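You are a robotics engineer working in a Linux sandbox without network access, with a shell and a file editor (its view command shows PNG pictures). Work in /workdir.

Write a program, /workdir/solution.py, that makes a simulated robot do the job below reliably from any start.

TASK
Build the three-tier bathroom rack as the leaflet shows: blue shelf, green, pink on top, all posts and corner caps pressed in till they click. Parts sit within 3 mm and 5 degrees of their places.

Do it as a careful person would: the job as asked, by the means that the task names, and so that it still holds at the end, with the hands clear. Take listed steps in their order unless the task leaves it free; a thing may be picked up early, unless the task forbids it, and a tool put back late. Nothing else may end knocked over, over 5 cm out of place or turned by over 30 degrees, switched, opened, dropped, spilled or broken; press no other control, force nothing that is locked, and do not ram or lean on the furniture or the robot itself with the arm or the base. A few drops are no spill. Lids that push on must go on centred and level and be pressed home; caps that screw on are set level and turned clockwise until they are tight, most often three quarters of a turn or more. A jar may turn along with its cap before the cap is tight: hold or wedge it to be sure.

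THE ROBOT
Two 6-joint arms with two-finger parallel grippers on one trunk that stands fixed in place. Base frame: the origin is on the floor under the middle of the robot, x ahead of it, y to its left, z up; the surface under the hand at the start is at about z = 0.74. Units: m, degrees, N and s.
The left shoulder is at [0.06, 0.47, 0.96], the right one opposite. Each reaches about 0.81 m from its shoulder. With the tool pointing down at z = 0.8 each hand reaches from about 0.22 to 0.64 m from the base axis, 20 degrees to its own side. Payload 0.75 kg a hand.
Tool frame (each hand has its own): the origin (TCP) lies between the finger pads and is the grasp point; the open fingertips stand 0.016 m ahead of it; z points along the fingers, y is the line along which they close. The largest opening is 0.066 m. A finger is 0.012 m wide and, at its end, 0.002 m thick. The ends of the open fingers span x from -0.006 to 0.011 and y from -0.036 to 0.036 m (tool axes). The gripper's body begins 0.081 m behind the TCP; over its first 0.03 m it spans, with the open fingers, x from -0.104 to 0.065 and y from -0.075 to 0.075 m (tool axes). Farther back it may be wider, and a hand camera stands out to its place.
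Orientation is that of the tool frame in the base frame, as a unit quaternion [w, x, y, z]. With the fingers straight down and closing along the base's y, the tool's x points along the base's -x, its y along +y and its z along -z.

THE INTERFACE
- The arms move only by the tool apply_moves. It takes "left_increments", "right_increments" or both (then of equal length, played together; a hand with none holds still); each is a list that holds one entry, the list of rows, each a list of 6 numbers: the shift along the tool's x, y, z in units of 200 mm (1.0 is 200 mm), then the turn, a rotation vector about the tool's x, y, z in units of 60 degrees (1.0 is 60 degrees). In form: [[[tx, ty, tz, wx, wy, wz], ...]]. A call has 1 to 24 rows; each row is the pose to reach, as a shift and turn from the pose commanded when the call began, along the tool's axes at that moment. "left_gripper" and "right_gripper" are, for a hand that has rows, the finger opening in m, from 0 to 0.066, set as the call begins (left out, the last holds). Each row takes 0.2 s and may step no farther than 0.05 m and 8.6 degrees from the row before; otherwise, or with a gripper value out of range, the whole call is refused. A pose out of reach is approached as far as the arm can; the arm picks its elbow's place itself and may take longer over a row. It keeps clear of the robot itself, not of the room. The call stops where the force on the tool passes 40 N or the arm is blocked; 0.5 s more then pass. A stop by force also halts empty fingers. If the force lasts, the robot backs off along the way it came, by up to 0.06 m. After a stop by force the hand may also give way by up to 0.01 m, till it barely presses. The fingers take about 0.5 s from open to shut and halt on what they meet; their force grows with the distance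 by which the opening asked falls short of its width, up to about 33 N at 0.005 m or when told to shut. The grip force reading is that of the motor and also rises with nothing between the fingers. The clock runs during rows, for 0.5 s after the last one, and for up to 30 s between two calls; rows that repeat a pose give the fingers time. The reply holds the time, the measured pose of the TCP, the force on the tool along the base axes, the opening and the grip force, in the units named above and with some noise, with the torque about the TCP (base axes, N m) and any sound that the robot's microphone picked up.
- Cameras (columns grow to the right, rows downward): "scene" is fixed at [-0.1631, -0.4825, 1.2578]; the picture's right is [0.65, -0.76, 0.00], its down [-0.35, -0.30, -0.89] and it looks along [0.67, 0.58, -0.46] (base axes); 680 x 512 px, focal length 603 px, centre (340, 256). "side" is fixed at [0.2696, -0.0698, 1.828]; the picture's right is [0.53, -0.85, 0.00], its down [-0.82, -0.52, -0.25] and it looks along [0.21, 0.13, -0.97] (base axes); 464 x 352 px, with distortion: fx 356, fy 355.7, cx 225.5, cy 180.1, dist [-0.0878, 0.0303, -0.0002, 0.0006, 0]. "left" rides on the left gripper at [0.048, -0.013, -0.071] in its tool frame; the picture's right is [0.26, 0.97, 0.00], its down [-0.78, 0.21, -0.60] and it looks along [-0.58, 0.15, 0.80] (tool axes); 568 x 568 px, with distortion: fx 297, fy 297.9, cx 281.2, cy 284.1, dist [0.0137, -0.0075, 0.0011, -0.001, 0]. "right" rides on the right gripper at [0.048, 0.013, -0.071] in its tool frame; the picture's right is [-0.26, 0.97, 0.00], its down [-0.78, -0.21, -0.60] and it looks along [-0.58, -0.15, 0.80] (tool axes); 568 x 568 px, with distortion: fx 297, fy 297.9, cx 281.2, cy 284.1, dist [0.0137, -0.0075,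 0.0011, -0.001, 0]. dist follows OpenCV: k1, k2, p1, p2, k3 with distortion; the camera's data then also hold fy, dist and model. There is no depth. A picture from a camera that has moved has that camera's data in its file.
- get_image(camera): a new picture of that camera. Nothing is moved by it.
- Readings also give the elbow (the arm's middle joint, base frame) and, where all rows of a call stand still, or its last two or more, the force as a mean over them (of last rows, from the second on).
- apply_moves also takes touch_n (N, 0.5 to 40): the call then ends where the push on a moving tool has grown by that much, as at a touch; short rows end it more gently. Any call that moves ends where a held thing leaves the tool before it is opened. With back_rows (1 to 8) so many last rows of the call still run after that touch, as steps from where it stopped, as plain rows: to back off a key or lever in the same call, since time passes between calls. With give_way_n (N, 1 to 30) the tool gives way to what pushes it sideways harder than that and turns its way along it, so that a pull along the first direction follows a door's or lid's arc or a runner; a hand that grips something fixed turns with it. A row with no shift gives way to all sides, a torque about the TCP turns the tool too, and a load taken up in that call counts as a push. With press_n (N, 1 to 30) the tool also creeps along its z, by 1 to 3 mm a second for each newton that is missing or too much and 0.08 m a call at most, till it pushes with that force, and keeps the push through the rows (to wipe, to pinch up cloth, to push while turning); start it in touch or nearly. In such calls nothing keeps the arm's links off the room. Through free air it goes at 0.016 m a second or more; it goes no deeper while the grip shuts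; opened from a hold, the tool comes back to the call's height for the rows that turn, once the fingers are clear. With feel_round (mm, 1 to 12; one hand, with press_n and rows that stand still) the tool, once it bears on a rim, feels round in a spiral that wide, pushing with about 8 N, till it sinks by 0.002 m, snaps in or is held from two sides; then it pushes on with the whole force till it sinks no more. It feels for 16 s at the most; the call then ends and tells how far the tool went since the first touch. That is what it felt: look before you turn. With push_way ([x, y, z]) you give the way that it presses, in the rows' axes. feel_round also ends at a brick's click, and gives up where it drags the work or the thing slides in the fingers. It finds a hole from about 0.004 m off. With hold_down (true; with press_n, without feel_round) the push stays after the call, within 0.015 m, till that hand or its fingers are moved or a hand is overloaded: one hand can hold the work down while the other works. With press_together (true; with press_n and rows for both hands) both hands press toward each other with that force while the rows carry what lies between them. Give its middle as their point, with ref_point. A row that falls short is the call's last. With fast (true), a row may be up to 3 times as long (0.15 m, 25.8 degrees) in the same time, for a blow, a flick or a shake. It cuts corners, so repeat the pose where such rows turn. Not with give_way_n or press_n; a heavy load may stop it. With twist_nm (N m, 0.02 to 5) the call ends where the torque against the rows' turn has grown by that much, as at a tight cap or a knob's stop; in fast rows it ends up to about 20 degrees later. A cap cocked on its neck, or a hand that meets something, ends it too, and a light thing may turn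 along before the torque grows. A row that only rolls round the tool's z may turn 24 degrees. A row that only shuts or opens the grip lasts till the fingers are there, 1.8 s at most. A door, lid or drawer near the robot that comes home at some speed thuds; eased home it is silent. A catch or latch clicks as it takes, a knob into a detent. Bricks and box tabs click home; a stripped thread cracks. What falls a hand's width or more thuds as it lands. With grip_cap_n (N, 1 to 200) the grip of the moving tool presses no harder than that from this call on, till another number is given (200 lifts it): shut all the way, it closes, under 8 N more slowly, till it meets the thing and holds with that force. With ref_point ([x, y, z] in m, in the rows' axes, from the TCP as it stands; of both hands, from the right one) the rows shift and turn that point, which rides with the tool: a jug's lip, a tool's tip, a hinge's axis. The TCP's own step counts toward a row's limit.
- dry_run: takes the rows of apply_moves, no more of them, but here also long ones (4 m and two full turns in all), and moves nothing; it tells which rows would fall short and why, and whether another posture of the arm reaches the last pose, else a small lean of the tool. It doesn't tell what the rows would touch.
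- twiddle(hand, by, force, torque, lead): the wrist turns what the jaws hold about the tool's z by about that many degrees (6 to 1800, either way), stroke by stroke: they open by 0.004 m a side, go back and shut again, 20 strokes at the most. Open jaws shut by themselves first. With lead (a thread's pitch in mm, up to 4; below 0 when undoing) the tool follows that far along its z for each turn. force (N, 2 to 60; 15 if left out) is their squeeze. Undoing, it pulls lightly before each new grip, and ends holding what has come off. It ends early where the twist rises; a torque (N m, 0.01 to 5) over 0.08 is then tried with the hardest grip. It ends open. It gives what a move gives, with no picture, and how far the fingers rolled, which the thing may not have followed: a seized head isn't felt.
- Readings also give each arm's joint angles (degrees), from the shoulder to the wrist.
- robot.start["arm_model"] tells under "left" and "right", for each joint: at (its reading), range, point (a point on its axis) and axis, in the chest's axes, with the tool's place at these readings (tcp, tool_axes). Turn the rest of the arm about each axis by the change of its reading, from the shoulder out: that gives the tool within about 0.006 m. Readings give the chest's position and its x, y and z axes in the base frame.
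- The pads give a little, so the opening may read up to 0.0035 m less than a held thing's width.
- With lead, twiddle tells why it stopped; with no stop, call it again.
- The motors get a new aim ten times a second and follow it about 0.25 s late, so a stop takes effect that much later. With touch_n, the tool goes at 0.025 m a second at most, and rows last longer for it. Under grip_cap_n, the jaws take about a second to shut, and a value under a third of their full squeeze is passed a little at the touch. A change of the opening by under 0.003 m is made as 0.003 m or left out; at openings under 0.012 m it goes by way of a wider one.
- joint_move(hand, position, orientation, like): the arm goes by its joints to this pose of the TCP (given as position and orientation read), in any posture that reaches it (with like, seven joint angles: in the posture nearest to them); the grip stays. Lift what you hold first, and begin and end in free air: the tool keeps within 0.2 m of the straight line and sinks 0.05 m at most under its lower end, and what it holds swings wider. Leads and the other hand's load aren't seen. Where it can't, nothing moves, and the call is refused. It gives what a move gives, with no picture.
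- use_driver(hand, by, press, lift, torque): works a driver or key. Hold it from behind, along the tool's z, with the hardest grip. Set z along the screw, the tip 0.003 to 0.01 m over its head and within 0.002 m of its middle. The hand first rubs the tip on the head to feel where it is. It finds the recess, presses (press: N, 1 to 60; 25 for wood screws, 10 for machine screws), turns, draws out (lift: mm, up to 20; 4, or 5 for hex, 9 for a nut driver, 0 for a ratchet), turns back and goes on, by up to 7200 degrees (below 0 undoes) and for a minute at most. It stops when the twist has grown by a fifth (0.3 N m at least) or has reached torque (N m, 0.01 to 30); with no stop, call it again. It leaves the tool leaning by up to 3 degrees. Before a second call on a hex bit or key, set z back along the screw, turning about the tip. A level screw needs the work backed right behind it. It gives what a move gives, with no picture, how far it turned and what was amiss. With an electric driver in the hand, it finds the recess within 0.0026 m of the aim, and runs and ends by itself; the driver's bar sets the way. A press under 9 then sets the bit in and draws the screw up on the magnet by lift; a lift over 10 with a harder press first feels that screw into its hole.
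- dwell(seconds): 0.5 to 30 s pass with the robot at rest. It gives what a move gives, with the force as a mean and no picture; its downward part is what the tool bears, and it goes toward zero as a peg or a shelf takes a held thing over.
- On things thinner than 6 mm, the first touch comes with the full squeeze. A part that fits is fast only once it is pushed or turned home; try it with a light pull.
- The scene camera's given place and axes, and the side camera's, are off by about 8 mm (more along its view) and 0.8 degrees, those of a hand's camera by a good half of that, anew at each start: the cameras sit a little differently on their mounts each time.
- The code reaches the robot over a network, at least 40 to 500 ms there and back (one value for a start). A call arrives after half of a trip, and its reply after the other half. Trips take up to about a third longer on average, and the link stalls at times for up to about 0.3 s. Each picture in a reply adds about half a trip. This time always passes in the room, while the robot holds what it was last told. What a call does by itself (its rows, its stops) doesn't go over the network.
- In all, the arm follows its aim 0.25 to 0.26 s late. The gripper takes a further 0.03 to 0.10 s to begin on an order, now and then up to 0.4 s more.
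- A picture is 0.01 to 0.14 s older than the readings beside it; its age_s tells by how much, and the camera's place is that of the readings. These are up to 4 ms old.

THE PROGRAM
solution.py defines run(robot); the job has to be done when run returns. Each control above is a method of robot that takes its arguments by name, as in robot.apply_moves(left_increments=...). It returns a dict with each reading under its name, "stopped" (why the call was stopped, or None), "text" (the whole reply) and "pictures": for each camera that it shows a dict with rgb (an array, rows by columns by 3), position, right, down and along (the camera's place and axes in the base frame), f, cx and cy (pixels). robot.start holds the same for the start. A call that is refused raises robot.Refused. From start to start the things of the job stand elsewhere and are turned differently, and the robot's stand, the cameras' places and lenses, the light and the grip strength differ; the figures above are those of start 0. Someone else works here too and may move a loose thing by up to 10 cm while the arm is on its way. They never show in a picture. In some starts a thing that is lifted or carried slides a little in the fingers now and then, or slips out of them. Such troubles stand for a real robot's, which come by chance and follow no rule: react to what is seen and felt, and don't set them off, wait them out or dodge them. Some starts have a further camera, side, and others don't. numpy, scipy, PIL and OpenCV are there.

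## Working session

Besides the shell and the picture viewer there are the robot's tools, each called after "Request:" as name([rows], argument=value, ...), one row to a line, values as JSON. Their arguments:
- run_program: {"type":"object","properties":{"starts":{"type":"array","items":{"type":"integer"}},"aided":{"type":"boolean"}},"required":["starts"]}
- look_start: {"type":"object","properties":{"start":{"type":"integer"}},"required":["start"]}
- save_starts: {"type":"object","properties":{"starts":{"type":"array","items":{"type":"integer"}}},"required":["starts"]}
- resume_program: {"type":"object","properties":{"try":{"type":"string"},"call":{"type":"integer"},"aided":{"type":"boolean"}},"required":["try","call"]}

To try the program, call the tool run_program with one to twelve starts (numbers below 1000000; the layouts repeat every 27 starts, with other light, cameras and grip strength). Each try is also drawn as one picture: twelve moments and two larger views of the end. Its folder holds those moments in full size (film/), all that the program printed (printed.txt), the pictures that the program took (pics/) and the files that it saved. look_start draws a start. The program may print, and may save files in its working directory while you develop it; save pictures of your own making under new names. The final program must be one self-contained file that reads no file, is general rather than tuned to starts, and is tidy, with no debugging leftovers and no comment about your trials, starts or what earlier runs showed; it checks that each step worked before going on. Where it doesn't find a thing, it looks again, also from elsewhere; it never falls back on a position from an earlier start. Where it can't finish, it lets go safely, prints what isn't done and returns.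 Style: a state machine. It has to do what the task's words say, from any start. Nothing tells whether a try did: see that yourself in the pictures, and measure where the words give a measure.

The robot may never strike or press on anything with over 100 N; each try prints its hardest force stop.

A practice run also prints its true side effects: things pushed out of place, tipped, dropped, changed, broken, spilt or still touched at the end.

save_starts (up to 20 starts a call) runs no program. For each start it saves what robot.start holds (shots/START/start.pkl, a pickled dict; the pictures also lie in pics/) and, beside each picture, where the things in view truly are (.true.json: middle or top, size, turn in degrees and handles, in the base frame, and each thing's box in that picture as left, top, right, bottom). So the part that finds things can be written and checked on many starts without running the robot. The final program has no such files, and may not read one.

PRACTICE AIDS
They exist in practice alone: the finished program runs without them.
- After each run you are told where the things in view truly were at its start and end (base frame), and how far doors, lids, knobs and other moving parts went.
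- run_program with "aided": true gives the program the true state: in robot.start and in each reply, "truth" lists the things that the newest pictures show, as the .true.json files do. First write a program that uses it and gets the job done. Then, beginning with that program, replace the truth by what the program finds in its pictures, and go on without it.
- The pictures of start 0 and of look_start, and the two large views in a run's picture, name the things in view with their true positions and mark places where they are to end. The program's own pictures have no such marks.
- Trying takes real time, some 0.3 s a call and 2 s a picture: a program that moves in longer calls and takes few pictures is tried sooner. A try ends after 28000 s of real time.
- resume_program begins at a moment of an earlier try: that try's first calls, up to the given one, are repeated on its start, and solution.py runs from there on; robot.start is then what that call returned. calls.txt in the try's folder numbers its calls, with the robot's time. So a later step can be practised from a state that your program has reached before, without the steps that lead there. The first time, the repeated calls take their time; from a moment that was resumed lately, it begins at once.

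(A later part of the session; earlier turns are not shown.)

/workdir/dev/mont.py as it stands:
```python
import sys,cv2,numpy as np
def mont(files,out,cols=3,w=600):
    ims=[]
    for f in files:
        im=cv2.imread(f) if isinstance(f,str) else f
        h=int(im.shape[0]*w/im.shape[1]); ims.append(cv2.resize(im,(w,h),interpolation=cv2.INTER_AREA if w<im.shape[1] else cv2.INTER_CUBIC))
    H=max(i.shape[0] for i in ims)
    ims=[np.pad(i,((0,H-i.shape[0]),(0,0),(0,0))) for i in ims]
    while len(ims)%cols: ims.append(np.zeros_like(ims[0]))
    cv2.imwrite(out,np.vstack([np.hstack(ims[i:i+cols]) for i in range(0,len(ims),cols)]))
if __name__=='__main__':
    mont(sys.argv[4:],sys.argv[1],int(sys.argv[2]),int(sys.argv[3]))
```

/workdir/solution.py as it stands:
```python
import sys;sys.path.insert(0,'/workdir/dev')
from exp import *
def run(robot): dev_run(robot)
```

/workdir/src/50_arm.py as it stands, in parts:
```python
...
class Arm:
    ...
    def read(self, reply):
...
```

Request:
run_program(starts=[703,704,706,711,712,719], aided=true)

```text
start 703: the program ran to its end; ended at 1398 s after 731 calls; force stops 0; side effects: none; picture: runs/059_start703/film.png
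truly, at the start (base frame, m): blue shelf middle [0.537, 0.255, 0.761], turned 1.0 degrees; green shelf middle [0.41, 0.531, 0.757], turned -60.0 degrees; pink shelf middle [0.636, 0.533, 0.757], turned -87.0 degrees; rack post middle [0.497, 0.023, 0.795], turned 89.0 degrees; rack post middle [0.496, -0.029, 0.795], turned 89.0 degrees; rack post middle [0.495, -0.081, 0.795], turned 89.0 degrees; rack post middle [0.495, -0.133, 0.795], turned 89.0 degrees; rack post middle [0.439, 0.023, 0.795], turned 89.0 degrees; rack post middle [0.438, -0.029, 0.795], turned 89.0 degrees; rack post middle [0.437, -0.081, 0.795], turned 89.0 degrees; rack post middle [0.437, -0.133, 0.795], turned 89.0 degrees; corner cap middle [0.635, 0.062, 0.751], turned -60.0 degrees; corner cap middle [0.402, -0.22, 0.751], turned -43.0 degrees; corner cap middle [0.628, -0.104, 0.751], turned 55.0 degrees; corner cap middle [0.316, -0.138, 0.751], turned 16.0 degrees; post stand middle [0.438, -0.055, 0.751], turned -91.0 degrees
truly, at the end (base frame, m): blue shelf middle [0.389, 0.275, 0.761], turned 0.0 degrees; green shelf middle [0.389, 0.275, 0.865], turned 180.0 degrees; pink shelf middle [0.389, 0.275, 0.965], turned 180.0 degrees; rack post middle [0.483, 0.216, 0.915], turned 30.0 degrees; rack post middle [0.295, 0.216, 0.915], turned -45.0 degrees; rack post middle [0.483, 0.334, 0.915], turned 14.0 degrees; rack post middle [0.295, 0.216, 0.815], turned 166.0 degrees; rack post middle [0.484, 0.334, 0.815], turned -74.0 degrees; rack post middle [0.295, 0.334, 0.915], turned -14.0 degrees; rack post middle [0.483, 0.216, 0.815], turned 150.0 degrees; rack post middle [0.296, 0.334, 0.815], turned 47.0 degrees; corner cap middle [0.295, 0.334, 0.984], turned -78.0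 degrees; corner cap middle [0.483, 0.334, 0.984], turned -105.0 degrees; corner cap middle [0.295, 0.216, 0.984], turned 49.0 degrees; corner cap middle [0.483, 0.216, 0.984], turned -62.0 degrees; short divider middle [0.485, -0.545, 0.783], turned -90.0 degrees
[327 665s] add_shelf: the green shelf is not where it was
[731 1398s] The rack is built.
[731 1398s] end: setbacks 0 detours 2 cpu 77 MB 406

start 704: the program ran to its end; ended at 1472 s after 628 calls; force stops 0; side effects: none; picture: runs/059_start704/film.png
truly, at the start (base frame, m): blue shelf middle [0.473, 0.133, 0.761], turned 34.0 degrees; green shelf middle [0.371, 0.416, 0.757], turned -87.0 degrees; pink shelf middle [0.609, 0.41, 0.757], turned -155.0 degrees; rack post middle [0.531, -0.086, 0.795], turned 101.0 degrees; rack post middle [0.54, -0.137, 0.795], turned 101.0 degrees; rack post middle [0.55, -0.188, 0.795], turned 101.0 degrees; rack post middle [0.56, -0.239, 0.795], turned 101.0 degrees; rack post middle [0.474, -0.097, 0.795], turned 101.0 degrees; rack post middle [0.483, -0.148, 0.795], turned 101.0 degrees; rack post middle [0.493, -0.199, 0.795], turned 101.0 degrees; rack post middle [0.503, -0.25, 0.795], turned 101.0 degrees; corner cap middle [0.345, -0.175, 0.751], turned -114.0 degrees; corner cap middle [0.337, -0.326, 0.751], turned -87.0 degrees; corner cap middle [0.629, -0.228, 0.751], turned 75.0 degrees; corner cap middle [0.306, -0.124, 0.751], turned 2.0 degrees; post stand middle [0.488, -0.173, 0.751], turned -79.0 degrees
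truly, at the end (base frame, m): blue shelf middle [0.334, 0.172, 0.761], turned 90.0 degrees; green shelf middle [0.333, 0.172, 0.865], turned -90.0 degrees; pink shelf middle [0.333, 0.172, 0.965], turned 90.0 degrees; rack post middle [0.392, 0.266, 0.915], turned -71.0 degrees; rack post middle [0.275, 0.078, 0.915], turned 55.0 degrees; rack post middle [0.393, 0.078, 0.815], turned -53.0 degrees; rack post middle [0.275, 0.077, 0.815], turned 170.0 degrees; rack post middle [0.393, 0.078, 0.915], turned 10.0 degrees; rack post middle [0.274, 0.266, 0.915], turned 53.0 degrees; rack post middle [0.392, 0.266, 0.815], turned 95.0 degrees; rack post middle [0.274, 0.265, 0.815], turned -10.0 degrees; corner cap middle [0.275, 0.078, 0.984], turned 120.0 degrees; corner cap middle [0.393, 0.078, 0.984], turned 151.0 degrees; corner cap middle [0.392, 0.266, 0.984], turned 2.0 degrees; corner cap middle [0.274, 0.266, 0.984], turned -89.0 degrees; short divider middle [0.485, -0.645, 0.783], turned -90.0 degrees
[104 281s] move_shelf: the blue shelf is not where it was
[628 1472s] The rack is built.
[628 1472s] end: setbacks 0 detours 0 cpu 70 MB 402

start 706: the program ran to its end; ended at 1247 s after 658 calls; force stops 0; side effects: none; picture: runs/059_start706/film.png
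truly, at the start (base frame, m): blue shelf middle [0.563, 0.258, 0.761], turned 27.0 degrees; green shelf middle [0.364, 0.536, 0.757], turned 100.0 degrees; pink shelf middle [0.576, 0.52, 0.757], turned 84.0 degrees; rack post middle [0.514, 0.103, 0.795], turned 87.0 degrees; rack post middle [0.511, 0.051, 0.795], turned 87.0 degrees; rack post middle [0.508, -0.001, 0.795], turned 87.0 degrees; rack post middle [0.506, -0.053, 0.795], turned 87.0 degrees; rack post middle [0.456, 0.105, 0.795], turned 87.0 degrees; rack post middle [0.453, 0.053, 0.795], turned 87.0 degrees; rack post middle [0.451, 0.002, 0.795], turned 87.0 degrees; rack post middle [0.448, -0.05, 0.795], turned 87.0 degrees; corner cap middle [0.525, -0.123, 0.751], turned -154.0 degrees; corner cap middle [0.345, -0.007, 0.751], turned -92.0 degrees; corner cap middle [0.62, 0.092, 0.751], turned -26.0 degrees; corner cap middle [0.341, 0.182, 0.751], turned -161.0 degrees; post stand middle [0.452, 0.027, 0.751], turned -93.0 degrees
truly, at the end (base frame, m): blue shelf middle [0.404, 0.321, 0.761], turned 0.0 degrees; green shelf middle [0.405, 0.321, 0.865], turned 0.0 degrees; pink shelf middle [0.404, 0.321, 0.965], turned 0.0 degrees; rack post middle [0.31, 0.263, 0.815], turned -94.0 degrees; rack post middle [0.498, 0.262, 0.915], turned -152.0 degrees; rack post middle [0.31, 0.263, 0.915], turned -117.0 degrees; rack post middle [0.499, 0.38, 0.915], turned 108.0 degrees; rack post middle [0.311, 0.381, 0.815], turned -131.0 degrees; rack post middle [0.499, 0.38, 0.815], turned 162.0 degrees; rack post middle [0.311, 0.381, 0.915], turned 78.0 degrees; rack post middle [0.498, 0.262, 0.815], turned 17.0 degrees; corner cap middle [0.498, 0.38, 0.984], turned -119.0 degrees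; corner cap middle [0.31, 0.263, 0.984], turned 154.0 degrees; corner cap middle [0.31, 0.381, 0.984], turned -41.0 degrees; corner cap middle [0.498, 0.262, 0.984], turned -61.0 degrees; short divider middle [0.485, -0.445, 0.783], turned -90.0 degrees
[658 1247s] The rack is built.
[658 1247s] end: setbacks 0 detours 1 cpu 77 MB 426

start 711: the program ran to its end; ended at 1345 s after 643 calls; force stops 0; side effects: none; picture: runs/059_start711/film.png
truly, at the start (base frame, m): blue shelf middle [0.468, 0.154, 0.761], turned -176.0 degrees; green shelf middle [0.395, 0.453, 0.757], turned -86.0 degrees; pink shelf middle [0.634, 0.467, 0.757], turned -53.0 degrees; rack post middle [0.514, -0.002, 0.795], turned 92.0 degrees; rack post middle [0.516, -0.054, 0.795], turned 92.0 degrees; rack post middle [0.518, -0.106, 0.795], turned 92.0 degrees; rack post middle [0.519, -0.158, 0.795], turned 92.0 degrees; rack post middle [0.456, -0.004, 0.795], turned 92.0 degrees; rack post middle [0.458, -0.056, 0.795], turned 92.0 degrees; rack post middle [0.46, -0.108, 0.795], turned 92.0 degrees; rack post middle [0.461, -0.16, 0.795], turned 92.0 degrees; corner cap middle [0.585, -0.038, 0.751], turned 164.0 degrees; corner cap middle [0.307, -0.191, 0.751], turned 7.0 degrees; corner cap middle [0.623, -0.212, 0.751], turned -116.0 degrees; corner cap middle [0.298, -0.041, 0.751], turned 108.0 degrees; post stand middle [0.459, -0.082, 0.751], turned -88.0 degrees
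truly, at the end (base frame, m): blue shelf middle [0.377, 0.229, 0.761], turned -179.0 degrees; green shelf middle [0.376, 0.229, 0.865], turned -179.0 degrees; pink shelf middle [0.376, 0.229, 0.965], turned 1.0 degrees; rack post middle [0.471, 0.171, 0.915], turned -75.0 degrees; rack post middle [0.283, 0.169, 0.915], turned -75.0 degrees; rack post middle [0.471, 0.171, 0.815], turned -1.0 degrees; rack post middle [0.283, 0.169, 0.815], turned 135.0 degrees; rack post middle [0.282, 0.287, 0.915], turned 120.0 degrees; rack post middle [0.47, 0.289, 0.915], turned -89.0 degrees; rack post middle [0.47, 0.289, 0.815], turned -30.0 degrees; rack post middle [0.282, 0.287, 0.815], turned 90.0 degrees; corner cap middle [0.469, 0.29, 0.984], turned -138.0 degrees; corner cap middle [0.281, 0.287, 0.984], turned -75.0 degrees; corner cap middle [0.471, 0.172, 0.984], turned -45.0 degrees; corner cap middle [0.283, 0.169, 0.984], turned 60.0 degrees; grey dish middle [0.363, -0.61, 0.751], turned -90.0 degrees
[643 1345s] The rack is built.
[643 1345s] end: setbacks 0 detours 1 cpu 77 MB 413

start 712: the program ran to its end; ended at 1402 s after 686 calls; force stops 0; side effects: none; picture: runs/059_start712/film.png
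truly, at the start (base frame, m): blue shelf middle [0.439, 0.185, 0.761], turned 25.0 degrees; green shelf middle [0.338, 0.526, 0.757], turned -88.0 degrees; pink shelf middle [0.64, 0.445, 0.757], turned -5.0 degrees; rack post middle [0.506, -0.059, 0.795], turned 89.0 degrees; rack post middle [0.505, -0.111, 0.795], turned 89.0 degrees; rack post middle [0.504, -0.163, 0.795], turned 89.0 degrees; rack post middle [0.503, -0.215, 0.795], turned 89.0 degrees; rack post middle [0.448, -0.058, 0.795], turned 89.0 degrees; rack post middle [0.447, -0.11, 0.795], turned 89.0 degrees; rack post middle [0.446, -0.162, 0.795], turned 89.0 degrees; rack post middle [0.445, -0.214, 0.795], turned 89.0 degrees; corner cap middle [0.289, -0.03, 0.751], turned 111.0 degrees; corner cap middle [0.35, -0.123, 0.751], turned 44.0 degrees; corner cap middle [0.572, -0.08, 0.751], turned 78.0 degrees; corner cap middle [0.596, -0.008, 0.751], turned 6.0 degrees; post stand middle [0.446, -0.136, 0.751], turned -91.0 degrees
truly, at the end (base frame, m): blue shelf middle [0.378, 0.248, 0.761], turned 90.0 degrees; green shelf middle [0.378, 0.248, 0.865], turned -90.0 degrees; pink shelf middle [0.378, 0.248, 0.965], turned 90.0 degrees; rack post middle [0.437, 0.342, 0.915], turned 121.0 degrees; rack post middle [0.437, 0.154, 0.915], turned -76.0 degrees; rack post middle [0.319, 0.154, 0.815], turned 178.0 degrees; rack post middle [0.437, 0.154, 0.815], turned -14.0 degrees; rack post middle [0.319, 0.342, 0.915], turned -3.0 degrees; rack post middle [0.319, 0.154, 0.915], turned -103.0 degrees; rack post middle [0.319, 0.342, 0.815], turned 0.0 degrees; rack post middle [0.437, 0.342, 0.815], turned -71.0 degrees; corner cap middle [0.437, 0.154, 0.984], turned 154.0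 degrees; corner cap middle [0.319, 0.154, 0.984], turned 94.0 degrees; corner cap middle [0.319, 0.342, 0.984], turned -6.0 degrees; corner cap middle [0.437, 0.342, 0.984], turned -100.0 degrees; short divider middle [0.485, -0.545, 0.783], turned -90.0 degrees
[686 1402s] The rack is built.
[686 1402s] end: setbacks 0 detours 3 cpu 118 MB 408

start 719: the program ran to its end; ended at 1556 s after 680 calls; force stops 0; side effects: none; picture: runs/059_start719/film.png
truly, at the start (base frame, m): blue shelf middle [0.53, 0.142, 0.761], turned 10.0 degrees; green shelf middle [0.396, 0.395, 0.757], turned -68.0 degrees; pink shelf middle [0.659, 0.425, 0.757], turned -90.0 degrees; rack post middle [0.525, -0.041, 0.795], turned 67.0 degrees; rack post middle [0.504, -0.089, 0.795], turned 67.0 degrees; rack post middle [0.484, -0.137, 0.795], turned 67.0 degrees; rack post middle [0.463, -0.185, 0.795], turned 67.0 degrees; rack post middle [0.472, -0.018, 0.795], turned 67.0 degrees; rack post middle [0.451, -0.066, 0.795], turned 67.0 degrees; rack post middle [0.431, -0.114, 0.795], turned 67.0 degrees; rack post middle [0.41, -0.162, 0.795], turned 67.0 degrees; corner cap middle [0.448, -0.225, 0.751], turned 87.0 degrees; corner cap middle [0.595, -0.035, 0.751], turned 177.0 degrees; corner cap middle [0.385, -0.344, 0.751], turned -110.0 degrees; corner cap middle [0.354, -0.267, 0.751], turned -40.0 degrees; post stand middle [0.441, -0.09, 0.751], turned -113.0 degrees
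truly, at the end (base frame, m): blue shelf middle [0.396, 0.302, 0.761], turned -91.0 degrees; green shelf middle [0.396, 0.303, 0.865], turned 89.0 degrees; pink shelf middle [0.396, 0.303, 0.965], turned -91.0 degrees; rack post middle [0.336, 0.209, 0.915], turned -98.0 degrees; rack post middle [0.456, 0.396, 0.915], turned -142.0 degrees; rack post middle [0.338, 0.397, 0.815], turned 39.0 degrees; rack post middle [0.454, 0.208, 0.815], turned 97.0 degrees; rack post middle [0.338, 0.397, 0.915], turned 159.0 degrees; rack post middle [0.454, 0.208, 0.915], turned -113.0 degrees; rack post middle [0.336, 0.209, 0.815], turned 143.0 degrees; rack post middle [0.456, 0.396, 0.815], turned 25.0 degrees; corner cap middle [0.456, 0.396, 0.984], turned 149.0 degrees; corner cap middle [0.335, 0.21, 0.984], turned 89.0 degrees; corner cap middle [0.338, 0.398, 0.984], turned -79.0 degrees; corner cap middle [0.453, 0.208, 0.984], turned 150.0 degrees; short divider middle [0.485, -0.645, 0.783], turned -90.0 degrees
[680 1556s] The rack is built.
[680 1556s] end: setbacks 0 detours 1 cpu 77 MB 409
```

```bash
cd /workdir/dev; python build.py /workdir/solution.py; cp /workdir/solution.py cand_060.py; rm -rf src_060; cp -r ../src src_060; cd ..; python -c "
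import ast,importlib.util
s=open('solution.py').read();compile(s,'solution.py','exec')
sp=importlib.util.spec_from_file_location('s','solution.py');m=importlib.util.module_from_spec(sp);import sys;sys.modules['s']=m;sp.loader.exec_module(m);print('ok',m.run)"; grep -n -i -E "DEBUG|LOG_|SHOTS_|STATE\(|dbg|open\(|pickle|truth|start [0-9]|trial|print\(" solution.py; python -m pyflakes solution.py 2>&1 | head
```

```text
unused __post_init__ 1051
unused local reach hull_marks
unused local reach measure
2669 lines
ok <function run at 0x7f6ff5685580>
1413:def footprint(kind, yaw):
1490:            scores = np.array([cv2.filter2D(grey, -1, footprint(kind, yaw)) for yaw in yaws]) * free
2487:                state = state()
2489:                print(f'{state.__name__}: {trouble}')
2637:        print('The rack is built.' if self.all_clicks_heard else 'The rack stands, but not every click was heard.')
2654:                print(f'give_up: {trouble}')
2656:        print(f'Not finished: {scene.tiers} of {len(COLOURS)} shelves are in place, and {len(scene.clicked)} '
python3.13: No module named pyflakes
```

View /workdir/start0/pics/000_scene.png

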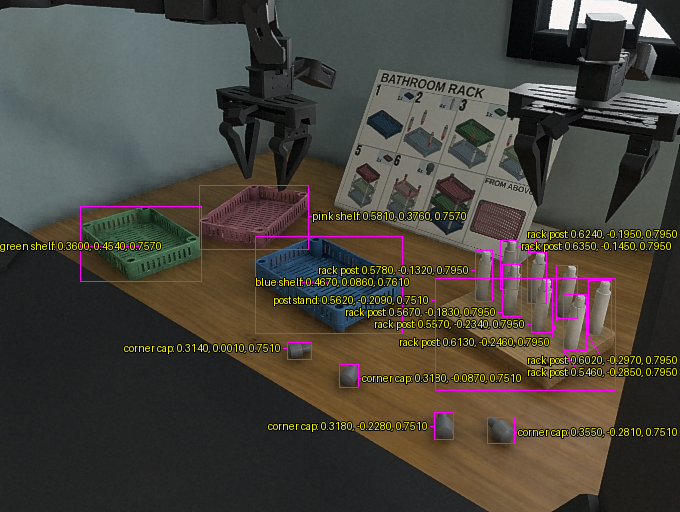

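Request:
run_program(starts=[801,802,809,813,817])

```text
start 801: the program ran to its end; ended at 1569 s after 703 calls; force stops 0; side effects: none; picture: runs/060_start801/film.png
truly, at the start (base frame, m): blue shelf middle [0.54, 0.24, 0.761], turned 171.0 degrees; green shelf middle [0.426, 0.578, 0.757], turned -89.0 degrees; pink shelf middle [0.656, 0.535, 0.757], turned -103.0 degrees; rack post middle [0.501, 0.034, 0.795], turned 104.0 degrees; rack post middle [0.513, -0.016, 0.795], turned 104.0 degrees; rack post middle [0.525, -0.067, 0.795], turned 104.0 degrees; rack post middle [0.538, -0.117, 0.795], turned 104.0 degrees; rack post middle [0.444, 0.021, 0.795], turned 104.0 degrees; rack post middle [0.457, -0.03, 0.795], turned 104.0 degrees; rack post middle [0.469, -0.08, 0.795], turned 104.0 degrees; rack post middle [0.481, -0.131, 0.795], turned 104.0 degrees; corner cap middle [0.526, 0.106, 0.751], turned 33.0 degrees; corner cap middle [0.444, -0.212, 0.751], turned -101.0 degrees; corner cap middle [0.622, -0.02, 0.751], turned 89.0 degrees; corner cap middle [0.365, 0.177, 0.751], turned 134.0 degrees; post stand middle [0.463, -0.055, 0.751], turned -76.0 degrees
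truly, at the end (base frame, m): blue shelf middle [0.409, 0.351, 0.761], turned 179.0 degrees; green shelf middle [0.409, 0.351, 0.865], turned 179.0 degrees; pink shelf middle [0.408, 0.351, 0.965], turned 179.0 degrees; rack post middle [0.502, 0.291, 0.915], turned 62.0 degrees; rack post middle [0.314, 0.293, 0.915], turned -178.0 degrees; rack post middle [0.316, 0.411, 0.915], turned -163.0 degrees; rack post middle [0.502, 0.291, 0.815], turned -104.0 degrees; rack post middle [0.504, 0.409, 0.815], turned 72.0 degrees; rack post middle [0.504, 0.409, 0.915], turned 18.0 degrees; rack post middle [0.314, 0.293, 0.815], turned -178.0 degrees; rack post middle [0.316, 0.411, 0.815], turned 17.0 degrees; corner cap middle [0.501, 0.291, 0.984], turned -75.0 degrees; corner cap middle [0.315, 0.412, 0.984], turned -90.0 degrees; corner cap middle [0.503, 0.409, 0.984], turned 170.0 degrees; corner cap middle [0.313, 0.294, 0.984], turned -76.0 degrees; short divider middle [0.485, -0.495, 0.783], turned -90.0 degrees
The rack is built.

start 802: the program ran to its end; ended at 1391 s after 722 calls; force stops 0; side effects: none; picture: runs/060_start802/film.png
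truly, at the start (base frame, m): blue shelf middle [0.616, 0.127, 0.761], turned -102.0 degrees; green shelf middle [0.403, 0.392, 0.757], turned -79.0 degrees; pink shelf middle [0.64, 0.372, 0.757], turned -17.0 degrees; rack post middle [0.576, -0.062, 0.795], turned 90.0 degrees; rack post middle [0.576, -0.114, 0.795], turned 90.0 degrees; rack post middle [0.576, -0.166, 0.795], turned 90.0 degrees; rack post middle [0.576, -0.218, 0.795], turned 90.0 degrees; rack post middle [0.518, -0.062, 0.795], turned 90.0 degrees; rack post middle [0.518, -0.114, 0.795], turned 90.0 degrees; rack post middle [0.518, -0.166, 0.795], turned 90.0 degrees; rack post middle [0.518, -0.218, 0.795], turned 90.0 degrees; corner cap middle [0.403, -0.039, 0.751], turned -130.0 degrees; corner cap middle [0.518, -0.274, 0.751], turned -69.0 degrees; corner cap middle [0.393, 0.127, 0.751], turned -59.0 degrees; corner cap middle [0.369, -0.184, 0.751], turned 100.0 degrees; post stand middle [0.518, -0.14, 0.751], turned -90.0 degrees
truly, at the end (base frame, m): blue shelf middle [0.41, 0.47, 0.761], turned 91.0 degrees; green shelf middle [0.41, 0.47, 0.865], turned -89.0 degrees; pink shelf middle [0.41, 0.47, 0.965], turned 91.0 degrees; rack post middle [0.353, 0.375, 0.915], turned -85.0 degrees; rack post middle [0.349, 0.563, 0.915], turned 177.0 degrees; rack post middle [0.471, 0.377, 0.915], turned -28.0 degrees; rack post middle [0.467, 0.565, 0.815], turned 18.0 degrees; rack post middle [0.467, 0.565, 0.915], turned -13.0 degrees; rack post middle [0.353, 0.375, 0.815], turned 122.0 degrees; rack post middle [0.349, 0.563, 0.815], turned -14.0 degrees; rack post middle [0.471, 0.377, 0.815], turned 89.0 degrees; corner cap middle [0.471, 0.377, 0.984], turned 167.0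 degrees; corner cap middle [0.353, 0.375, 0.984], turned 2.0 degrees; corner cap middle [0.468, 0.565, 0.984], turned -90.0 degrees; grey dish middle [0.413, -0.61, 0.751], turned -90.0 degrees; short divider middle [0.535, -0.595, 0.783], turned -90.0 degrees
The rack is built.

start 809: the program ran to its end; ended at 1474 s after 685 calls; force stops 0; side effects: none; picture: runs/060_start809/film.png
truly, at the start (base frame, m): blue shelf middle [0.421, 0.115, 0.761], turned -7.0 degrees; green shelf middle [0.347, 0.35, 0.757], turned -91.0 degrees; pink shelf middle [0.65, 0.398, 0.757], turned 147.0 degrees; rack post middle [0.606, -0.132, 0.795], turned 86.0 degrees; rack post middle [0.602, -0.184, 0.795], turned 86.0 degrees; rack post middle [0.598, -0.235, 0.795], turned 86.0 degrees; rack post middle [0.594, -0.287, 0.795], turned 86.0 degrees; rack post middle [0.548, -0.127, 0.795], turned 86.0 degrees; rack post middle [0.544, -0.179, 0.795], turned 86.0 degrees; rack post middle [0.54, -0.231, 0.795], turned 86.0 degrees; rack post middle [0.536, -0.283, 0.795], turned 86.0 degrees; corner cap middle [0.317, -0.01, 0.751], turned 4.0 degrees; corner cap middle [0.594, -0.072, 0.751], turned 2.0 degrees; corner cap middle [0.562, -0.356, 0.751], turned -117.0 degrees; corner cap middle [0.33, -0.229, 0.751], turned 142.0 degrees; post stand middle [0.542, -0.205, 0.751], turned -94.0 degrees
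truly, at the end (base frame, m): blue shelf middle [0.412, 0.542, 0.761], turned 179.0 degrees; green shelf middle [0.412, 0.542, 0.865], turned 179.0 degrees; pink shelf middle [0.412, 0.541, 0.965], turned 179.0 degrees; rack post middle [0.32, 0.603, 0.915], turned -162.0 degrees; rack post middle [0.508, 0.599, 0.915], turned -57.0 degrees; rack post middle [0.317, 0.485, 0.915], turned 109.0 degrees; rack post middle [0.505, 0.481, 0.815], turned 19.0 degrees; rack post middle [0.505, 0.481, 0.915], turned -102.0 degrees; rack post middle [0.32, 0.603, 0.815], turned 171.0 degrees; rack post middle [0.508, 0.599, 0.815], turned -126.0 degrees; rack post middle [0.317, 0.485, 0.815], turned 5.0 degrees; corner cap middle [0.505, 0.48, 0.984], turned -167.0 degrees; corner cap middle [0.317, 0.484, 0.984], turned -41.0 degrees; corner cap middle [0.32, 0.602, 0.984], turned -179.0 degrees; corner cap middle [0.508, 0.598, 0.984], turned 153.0 degrees; short divider middle [0.485, -0.645, 0.783], turned -90.0 degrees
fetch_pin: a cap is not where it was
The rack is built.

start 813: the program ran to its end; ended at 1308 s after 680 calls; force stops 0; side effects: none; picture: runs/060_start813/film.png
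truly, at the start (base frame, m): blue shelf middle [0.496, 0.214, 0.761], turned 146.0 degrees; green shelf middle [0.378, 0.482, 0.757], turned 98.0 degrees; pink shelf middle [0.658, 0.532, 0.757], turned 44.0 degrees; rack post middle [0.547, -0.009, 0.795], turned 91.0 degrees; rack post middle [0.548, -0.061, 0.795], turned 91.0 degrees; rack post middle [0.549, -0.113, 0.795], turned 91.0 degrees; rack post middle [0.55, -0.165, 0.795], turned 91.0 degrees; rack post middle [0.489, -0.01, 0.795], turned 91.0 degrees; rack post middle [0.49, -0.062, 0.795], turned 91.0 degrees; rack post middle [0.491, -0.114, 0.795], turned 91.0 degrees; rack post middle [0.492, -0.166, 0.795], turned 91.0 degrees; corner cap middle [0.393, -0.167, 0.751], turned -49.0 degrees; corner cap middle [0.577, -0.206, 0.751], turned 72.0 degrees; corner cap middle [0.308, -0.023, 0.751], turned 81.0 degrees; corner cap middle [0.449, -0.211, 0.751], turned -32.0 degrees; post stand middle [0.491, -0.088, 0.751], turned -89.0 degrees
truly, at the end (base frame, m): blue shelf middle [0.395, 0.253, 0.761], turned -172.0 degrees; green shelf middle [0.395, 0.253, 0.865], turned 8.0 degrees; pink shelf middle [0.394, 0.254, 0.965], turned 8.0 degrees; rack post middle [0.293, 0.299, 0.915], turned 127.0 degrees; rack post middle [0.48, 0.325, 0.915], turned 69.0 degrees; rack post middle [0.309, 0.182, 0.915], turned -113.0 degrees; rack post middle [0.496, 0.208, 0.815], turned 142.0 degrees; rack post middle [0.496, 0.208, 0.915], turned -67.0 degrees; rack post middle [0.293, 0.299, 0.815], turned -8.0 degrees; rack post middle [0.479, 0.325, 0.815], turned 37.0 degrees; rack post middle [0.31, 0.182, 0.815], turned 21.0 degrees; corner cap middle [0.48, 0.325, 0.984], turned -86.0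 degrees; corner cap middle [0.496, 0.208, 0.984], turned -150.0 degrees; corner cap middle [0.309, 0.183, 0.984], turned 98.0 degrees; corner cap middle [0.293, 0.299, 0.984], turned -38.0 degrees; short divider middle [0.485, -0.545, 0.783], turned -90.0 degrees
The rack is built.

start 817: the program ran to its end; ended at 1435 s after 704 calls; force stops 0; side effects: none; picture: runs/060_start817/film.png
truly, at the start (base frame, m): blue shelf middle [0.531, 0.172, 0.761], turned 120.0 degrees; green shelf middle [0.369, 0.502, 0.757], turned -87.0 degrees; pink shelf middle [0.57, 0.435, 0.757], turned -175.0 degrees; rack post middle [0.521, -0.011, 0.795], turned 89.0 degrees; rack post middle [0.519, -0.063, 0.795], turned 89.0 degrees; rack post middle [0.518, -0.115, 0.795], turned 89.0 degrees; rack post middle [0.517, -0.167, 0.795], turned 89.0 degrees; rack post middle [0.463, -0.009, 0.795], turned 89.0 degrees; rack post middle [0.461, -0.061, 0.795], turned 89.0 degrees; rack post middle [0.46, -0.113, 0.795], turned 89.0 degrees; rack post middle [0.459, -0.165, 0.795], turned 89.0 degrees; corner cap middle [0.449, -0.211, 0.751], turned 81.0 degrees; corner cap middle [0.29, -0.07, 0.751], turned 91.0 degrees; corner cap middle [0.375, 0.049, 0.751], turned 115.0 degrees; corner cap middle [0.274, 0.056, 0.751], turned 19.0 degrees; post stand middle [0.461, -0.087, 0.751], turned -91.0 degrees
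truly, at the end (base frame, m): blue shelf middle [0.388, 0.258, 0.761], turned 169.0 degrees; green shelf middle [0.388, 0.258, 0.865], turned 169.0 degrees; pink shelf middle [0.388, 0.258, 0.965], turned 169.0 degrees; rack post middle [0.307, 0.334, 0.915], turned 124.0 degrees; rack post middle [0.492, 0.298, 0.915], turned -26.0 degrees; rack post middle [0.308, 0.334, 0.815], turned 20.0 degrees; rack post middle [0.469, 0.182, 0.815], turned -71.0 degrees; rack post middle [0.469, 0.182, 0.915], turned 37.0 degrees; rack post middle [0.285, 0.218, 0.915], turned 170.0 degrees; rack post middle [0.492, 0.298, 0.815], turned 51.0 degrees; rack post middle [0.285, 0.218, 0.815], turned 124.0 degrees; corner cap middle [0.469, 0.182, 0.984], turned -69.0 degrees; corner cap middle [0.284, 0.218, 0.984], turned 65.0 degrees; corner cap middle [0.307, 0.334, 0.984], turned 94.0 degrees; corner cap middle [0.491, 0.298, 0.984], turned -115.0 degrees; grey dish middle [0.363, -0.56, 0.751], turned -90.0 degrees
The rack is built.
```

View /workdir/runs/060_start802/film.png

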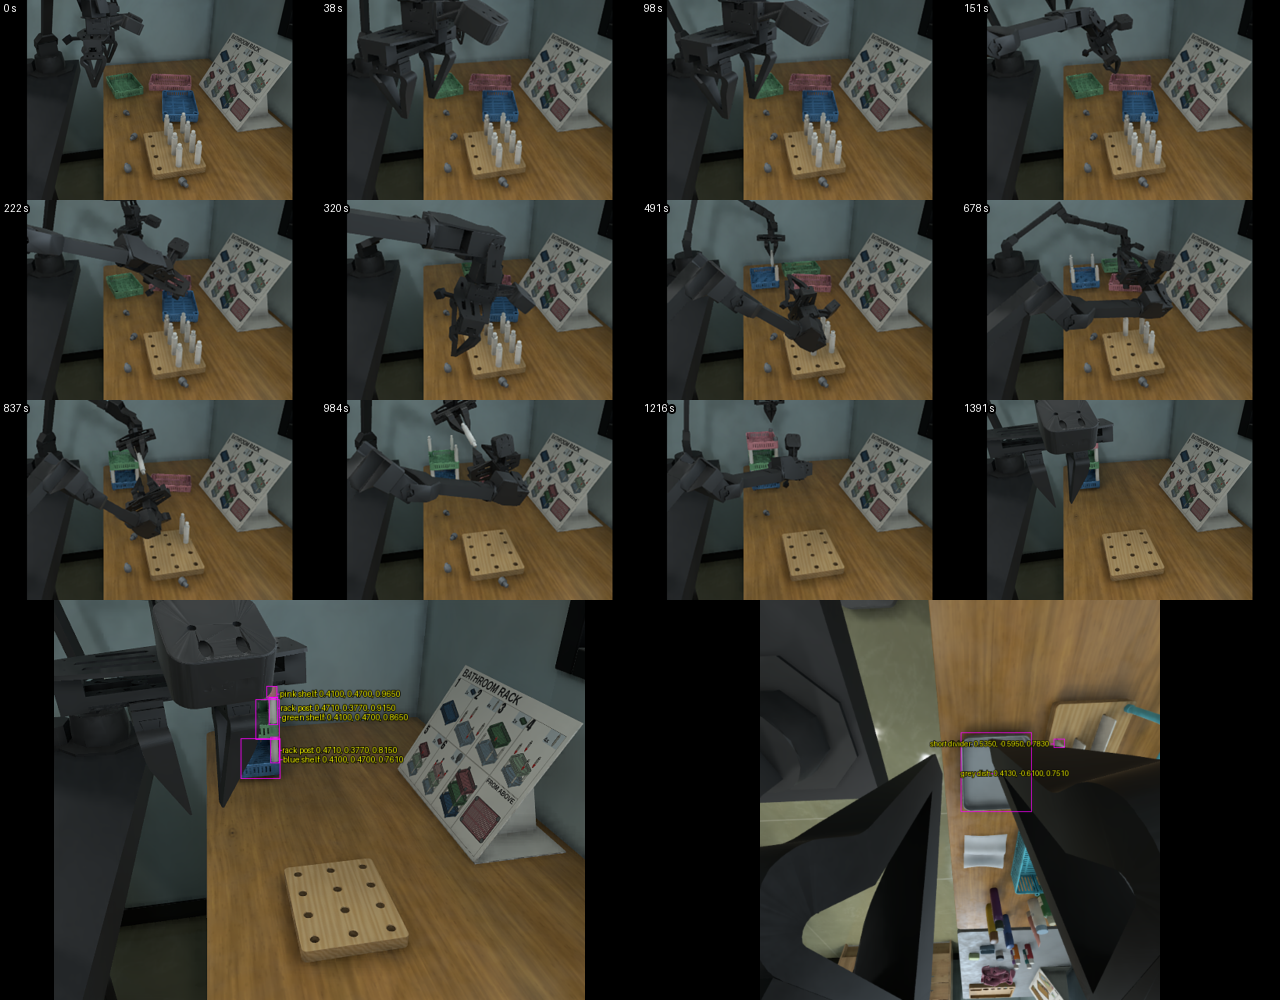

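```bash
cd /workdir; cmp solution.py dev/cand_060.py && echo same; cd runs/060_start802; ls; ls film; ls pics | tail -14; cat printed.txt; tail -12 calls.txt | cut -c1-200; grep -c -i click calls.txt
```

```text
same
calls.txt
film
film.png
pics
printed.txt
solution.py
00_0s.png
01_38s.png
02_98s.png
03_151s.png
04_222s.png
05_320s.png
06_491s.png
07_678s.png
08_837s.png
09_984s.png
10_1216s.png
11_1391s.png
739_left.json
739_left.png
747_left.json
747_left.png
755_left.json
755_left.png
762_left.json
762_left.png
774_left.json
774_left.png
776_left.json
776_left.png
778_left.json
778_left.png
The rack is built.
711 1365.4 s apply_moves
712 1367.0 s apply_moves
713 1369.1 s apply_moves
714 1371.5 s apply_moves
715 1371.7 s get_image
716 1374.5 s apply_moves
717 1374.7 s get_image
718 1378.9 s apply_moves
719 1379.1 s get_image
720 1381.5 s apply_moves
721 1386.6 s apply_moves
722 1391.3 s apply_moves
0
```

```bash
cd /workdir/dev; P=/workdir/runs/060_start802/pics; python mont.py /workdir/v/m.jpg 2 568 $P/762_left.png $P/774_left.png $P/776_left.png $P/778_left.png; grep -n "def inspect" -A28 /workdir/solution.py | head -60
```

```text
2229:    def inspect(self):
2230-        """See that the top shelf is level, at its height, and has all its caps."""
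2231-        scene, shots = self.scene, self.look_at_rack(3)
2232-        T = self.best_sight(shots, COLOURS[-1], scene.tier_pose(len(COLOURS) - 1)[2, 3])
2233-        if T is None:
2234-            raise Trouble('the top shelf is not in its place')
2235-        scene.note_tier(T)
2236-        while len(self.filled_corners(shots)) < len(HOLES):
2237-            if len(shots) > 8:
2238-                raise Trouble('not all caps are seen on the top shelf')
2239-            shots += self.look_at_rack(2)
2240-
2241-
2242-# ---------------------------------------------------------------- planning
2243-
2244-EASY, FAIR = 3.2, 4.4       # grips that cost more than this are avoided, and more than that not tried
2245-RACK_REACH = 0.52           # how far from its shoulder the left hand can press a cap into the top shelf
2246-
2247-
2248-def flat_gap(T, half, cloud):
2249-    """How far a cloud keeps off a rectangle, seen from above."""
2250-    P = carry(inverse(T), cloud[:, :3])[:, :2]
2251-    return (np.linalg.norm(np.maximum(np.abs(P) - half, 0), axis=1) - cloud[:, 3]).min(initial=1)
2252-
2253-
2254-def pin_gap(place, pin):
2255-    return flat_gap(place, SHELF_HALF, pin_cloud(pin.kind, pin.pose))
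2256-
2257-
--
2633:    def inspect(self):
2634-        self.eyes.inspect()
2635-        for arm in (self.left, self.right):
2636-            self.hands.park(arm)
2637-        print('The rack is built.' if self.all_clicks_heard else 'The rack stands, but not every click was heard.')
2638-
2639-    # When something is amiss
2640-
2641-    def recover(self):
2642-        for arm in sorted((self.left, self.right), key=lambda arm: arm.load is not None):
2643-            self.hands.get_clear(arm)
2644-        holder = self.hands.holder
2645-        if holder is not None and (holder.load.rough or holder.load.what in COLOURS):
2646-            self.put_away(holder)
2647-        return self.survey if self.right.calibrated else self.calibrate
2648-
2649-    def give_up(self):
2650-        for arm, step in product((self.left, self.right), (self.hands.get_clear, self.put_away, self.hands.park)):
2651-            try:
2652-                step(arm)
2653-            except Trouble as trouble:
2654-                print(f'give_up: {trouble}')
2655-        scene = self.scene
2656-        print(f'Not finished: {scene.tiers} of {len(COLOURS)} shelves are in place, and {len(scene.clicked)} '
2657-              f'of {len(HOLES) * len(TIER_PINS)} posts and caps are pressed in.')
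2658-
2659-    def put_away(self, arm):
2660-        if arm.load is not None and arm.load.what in COLOURS:
2661-            self.hands.set_shelf_down(arm.load.rest)
```

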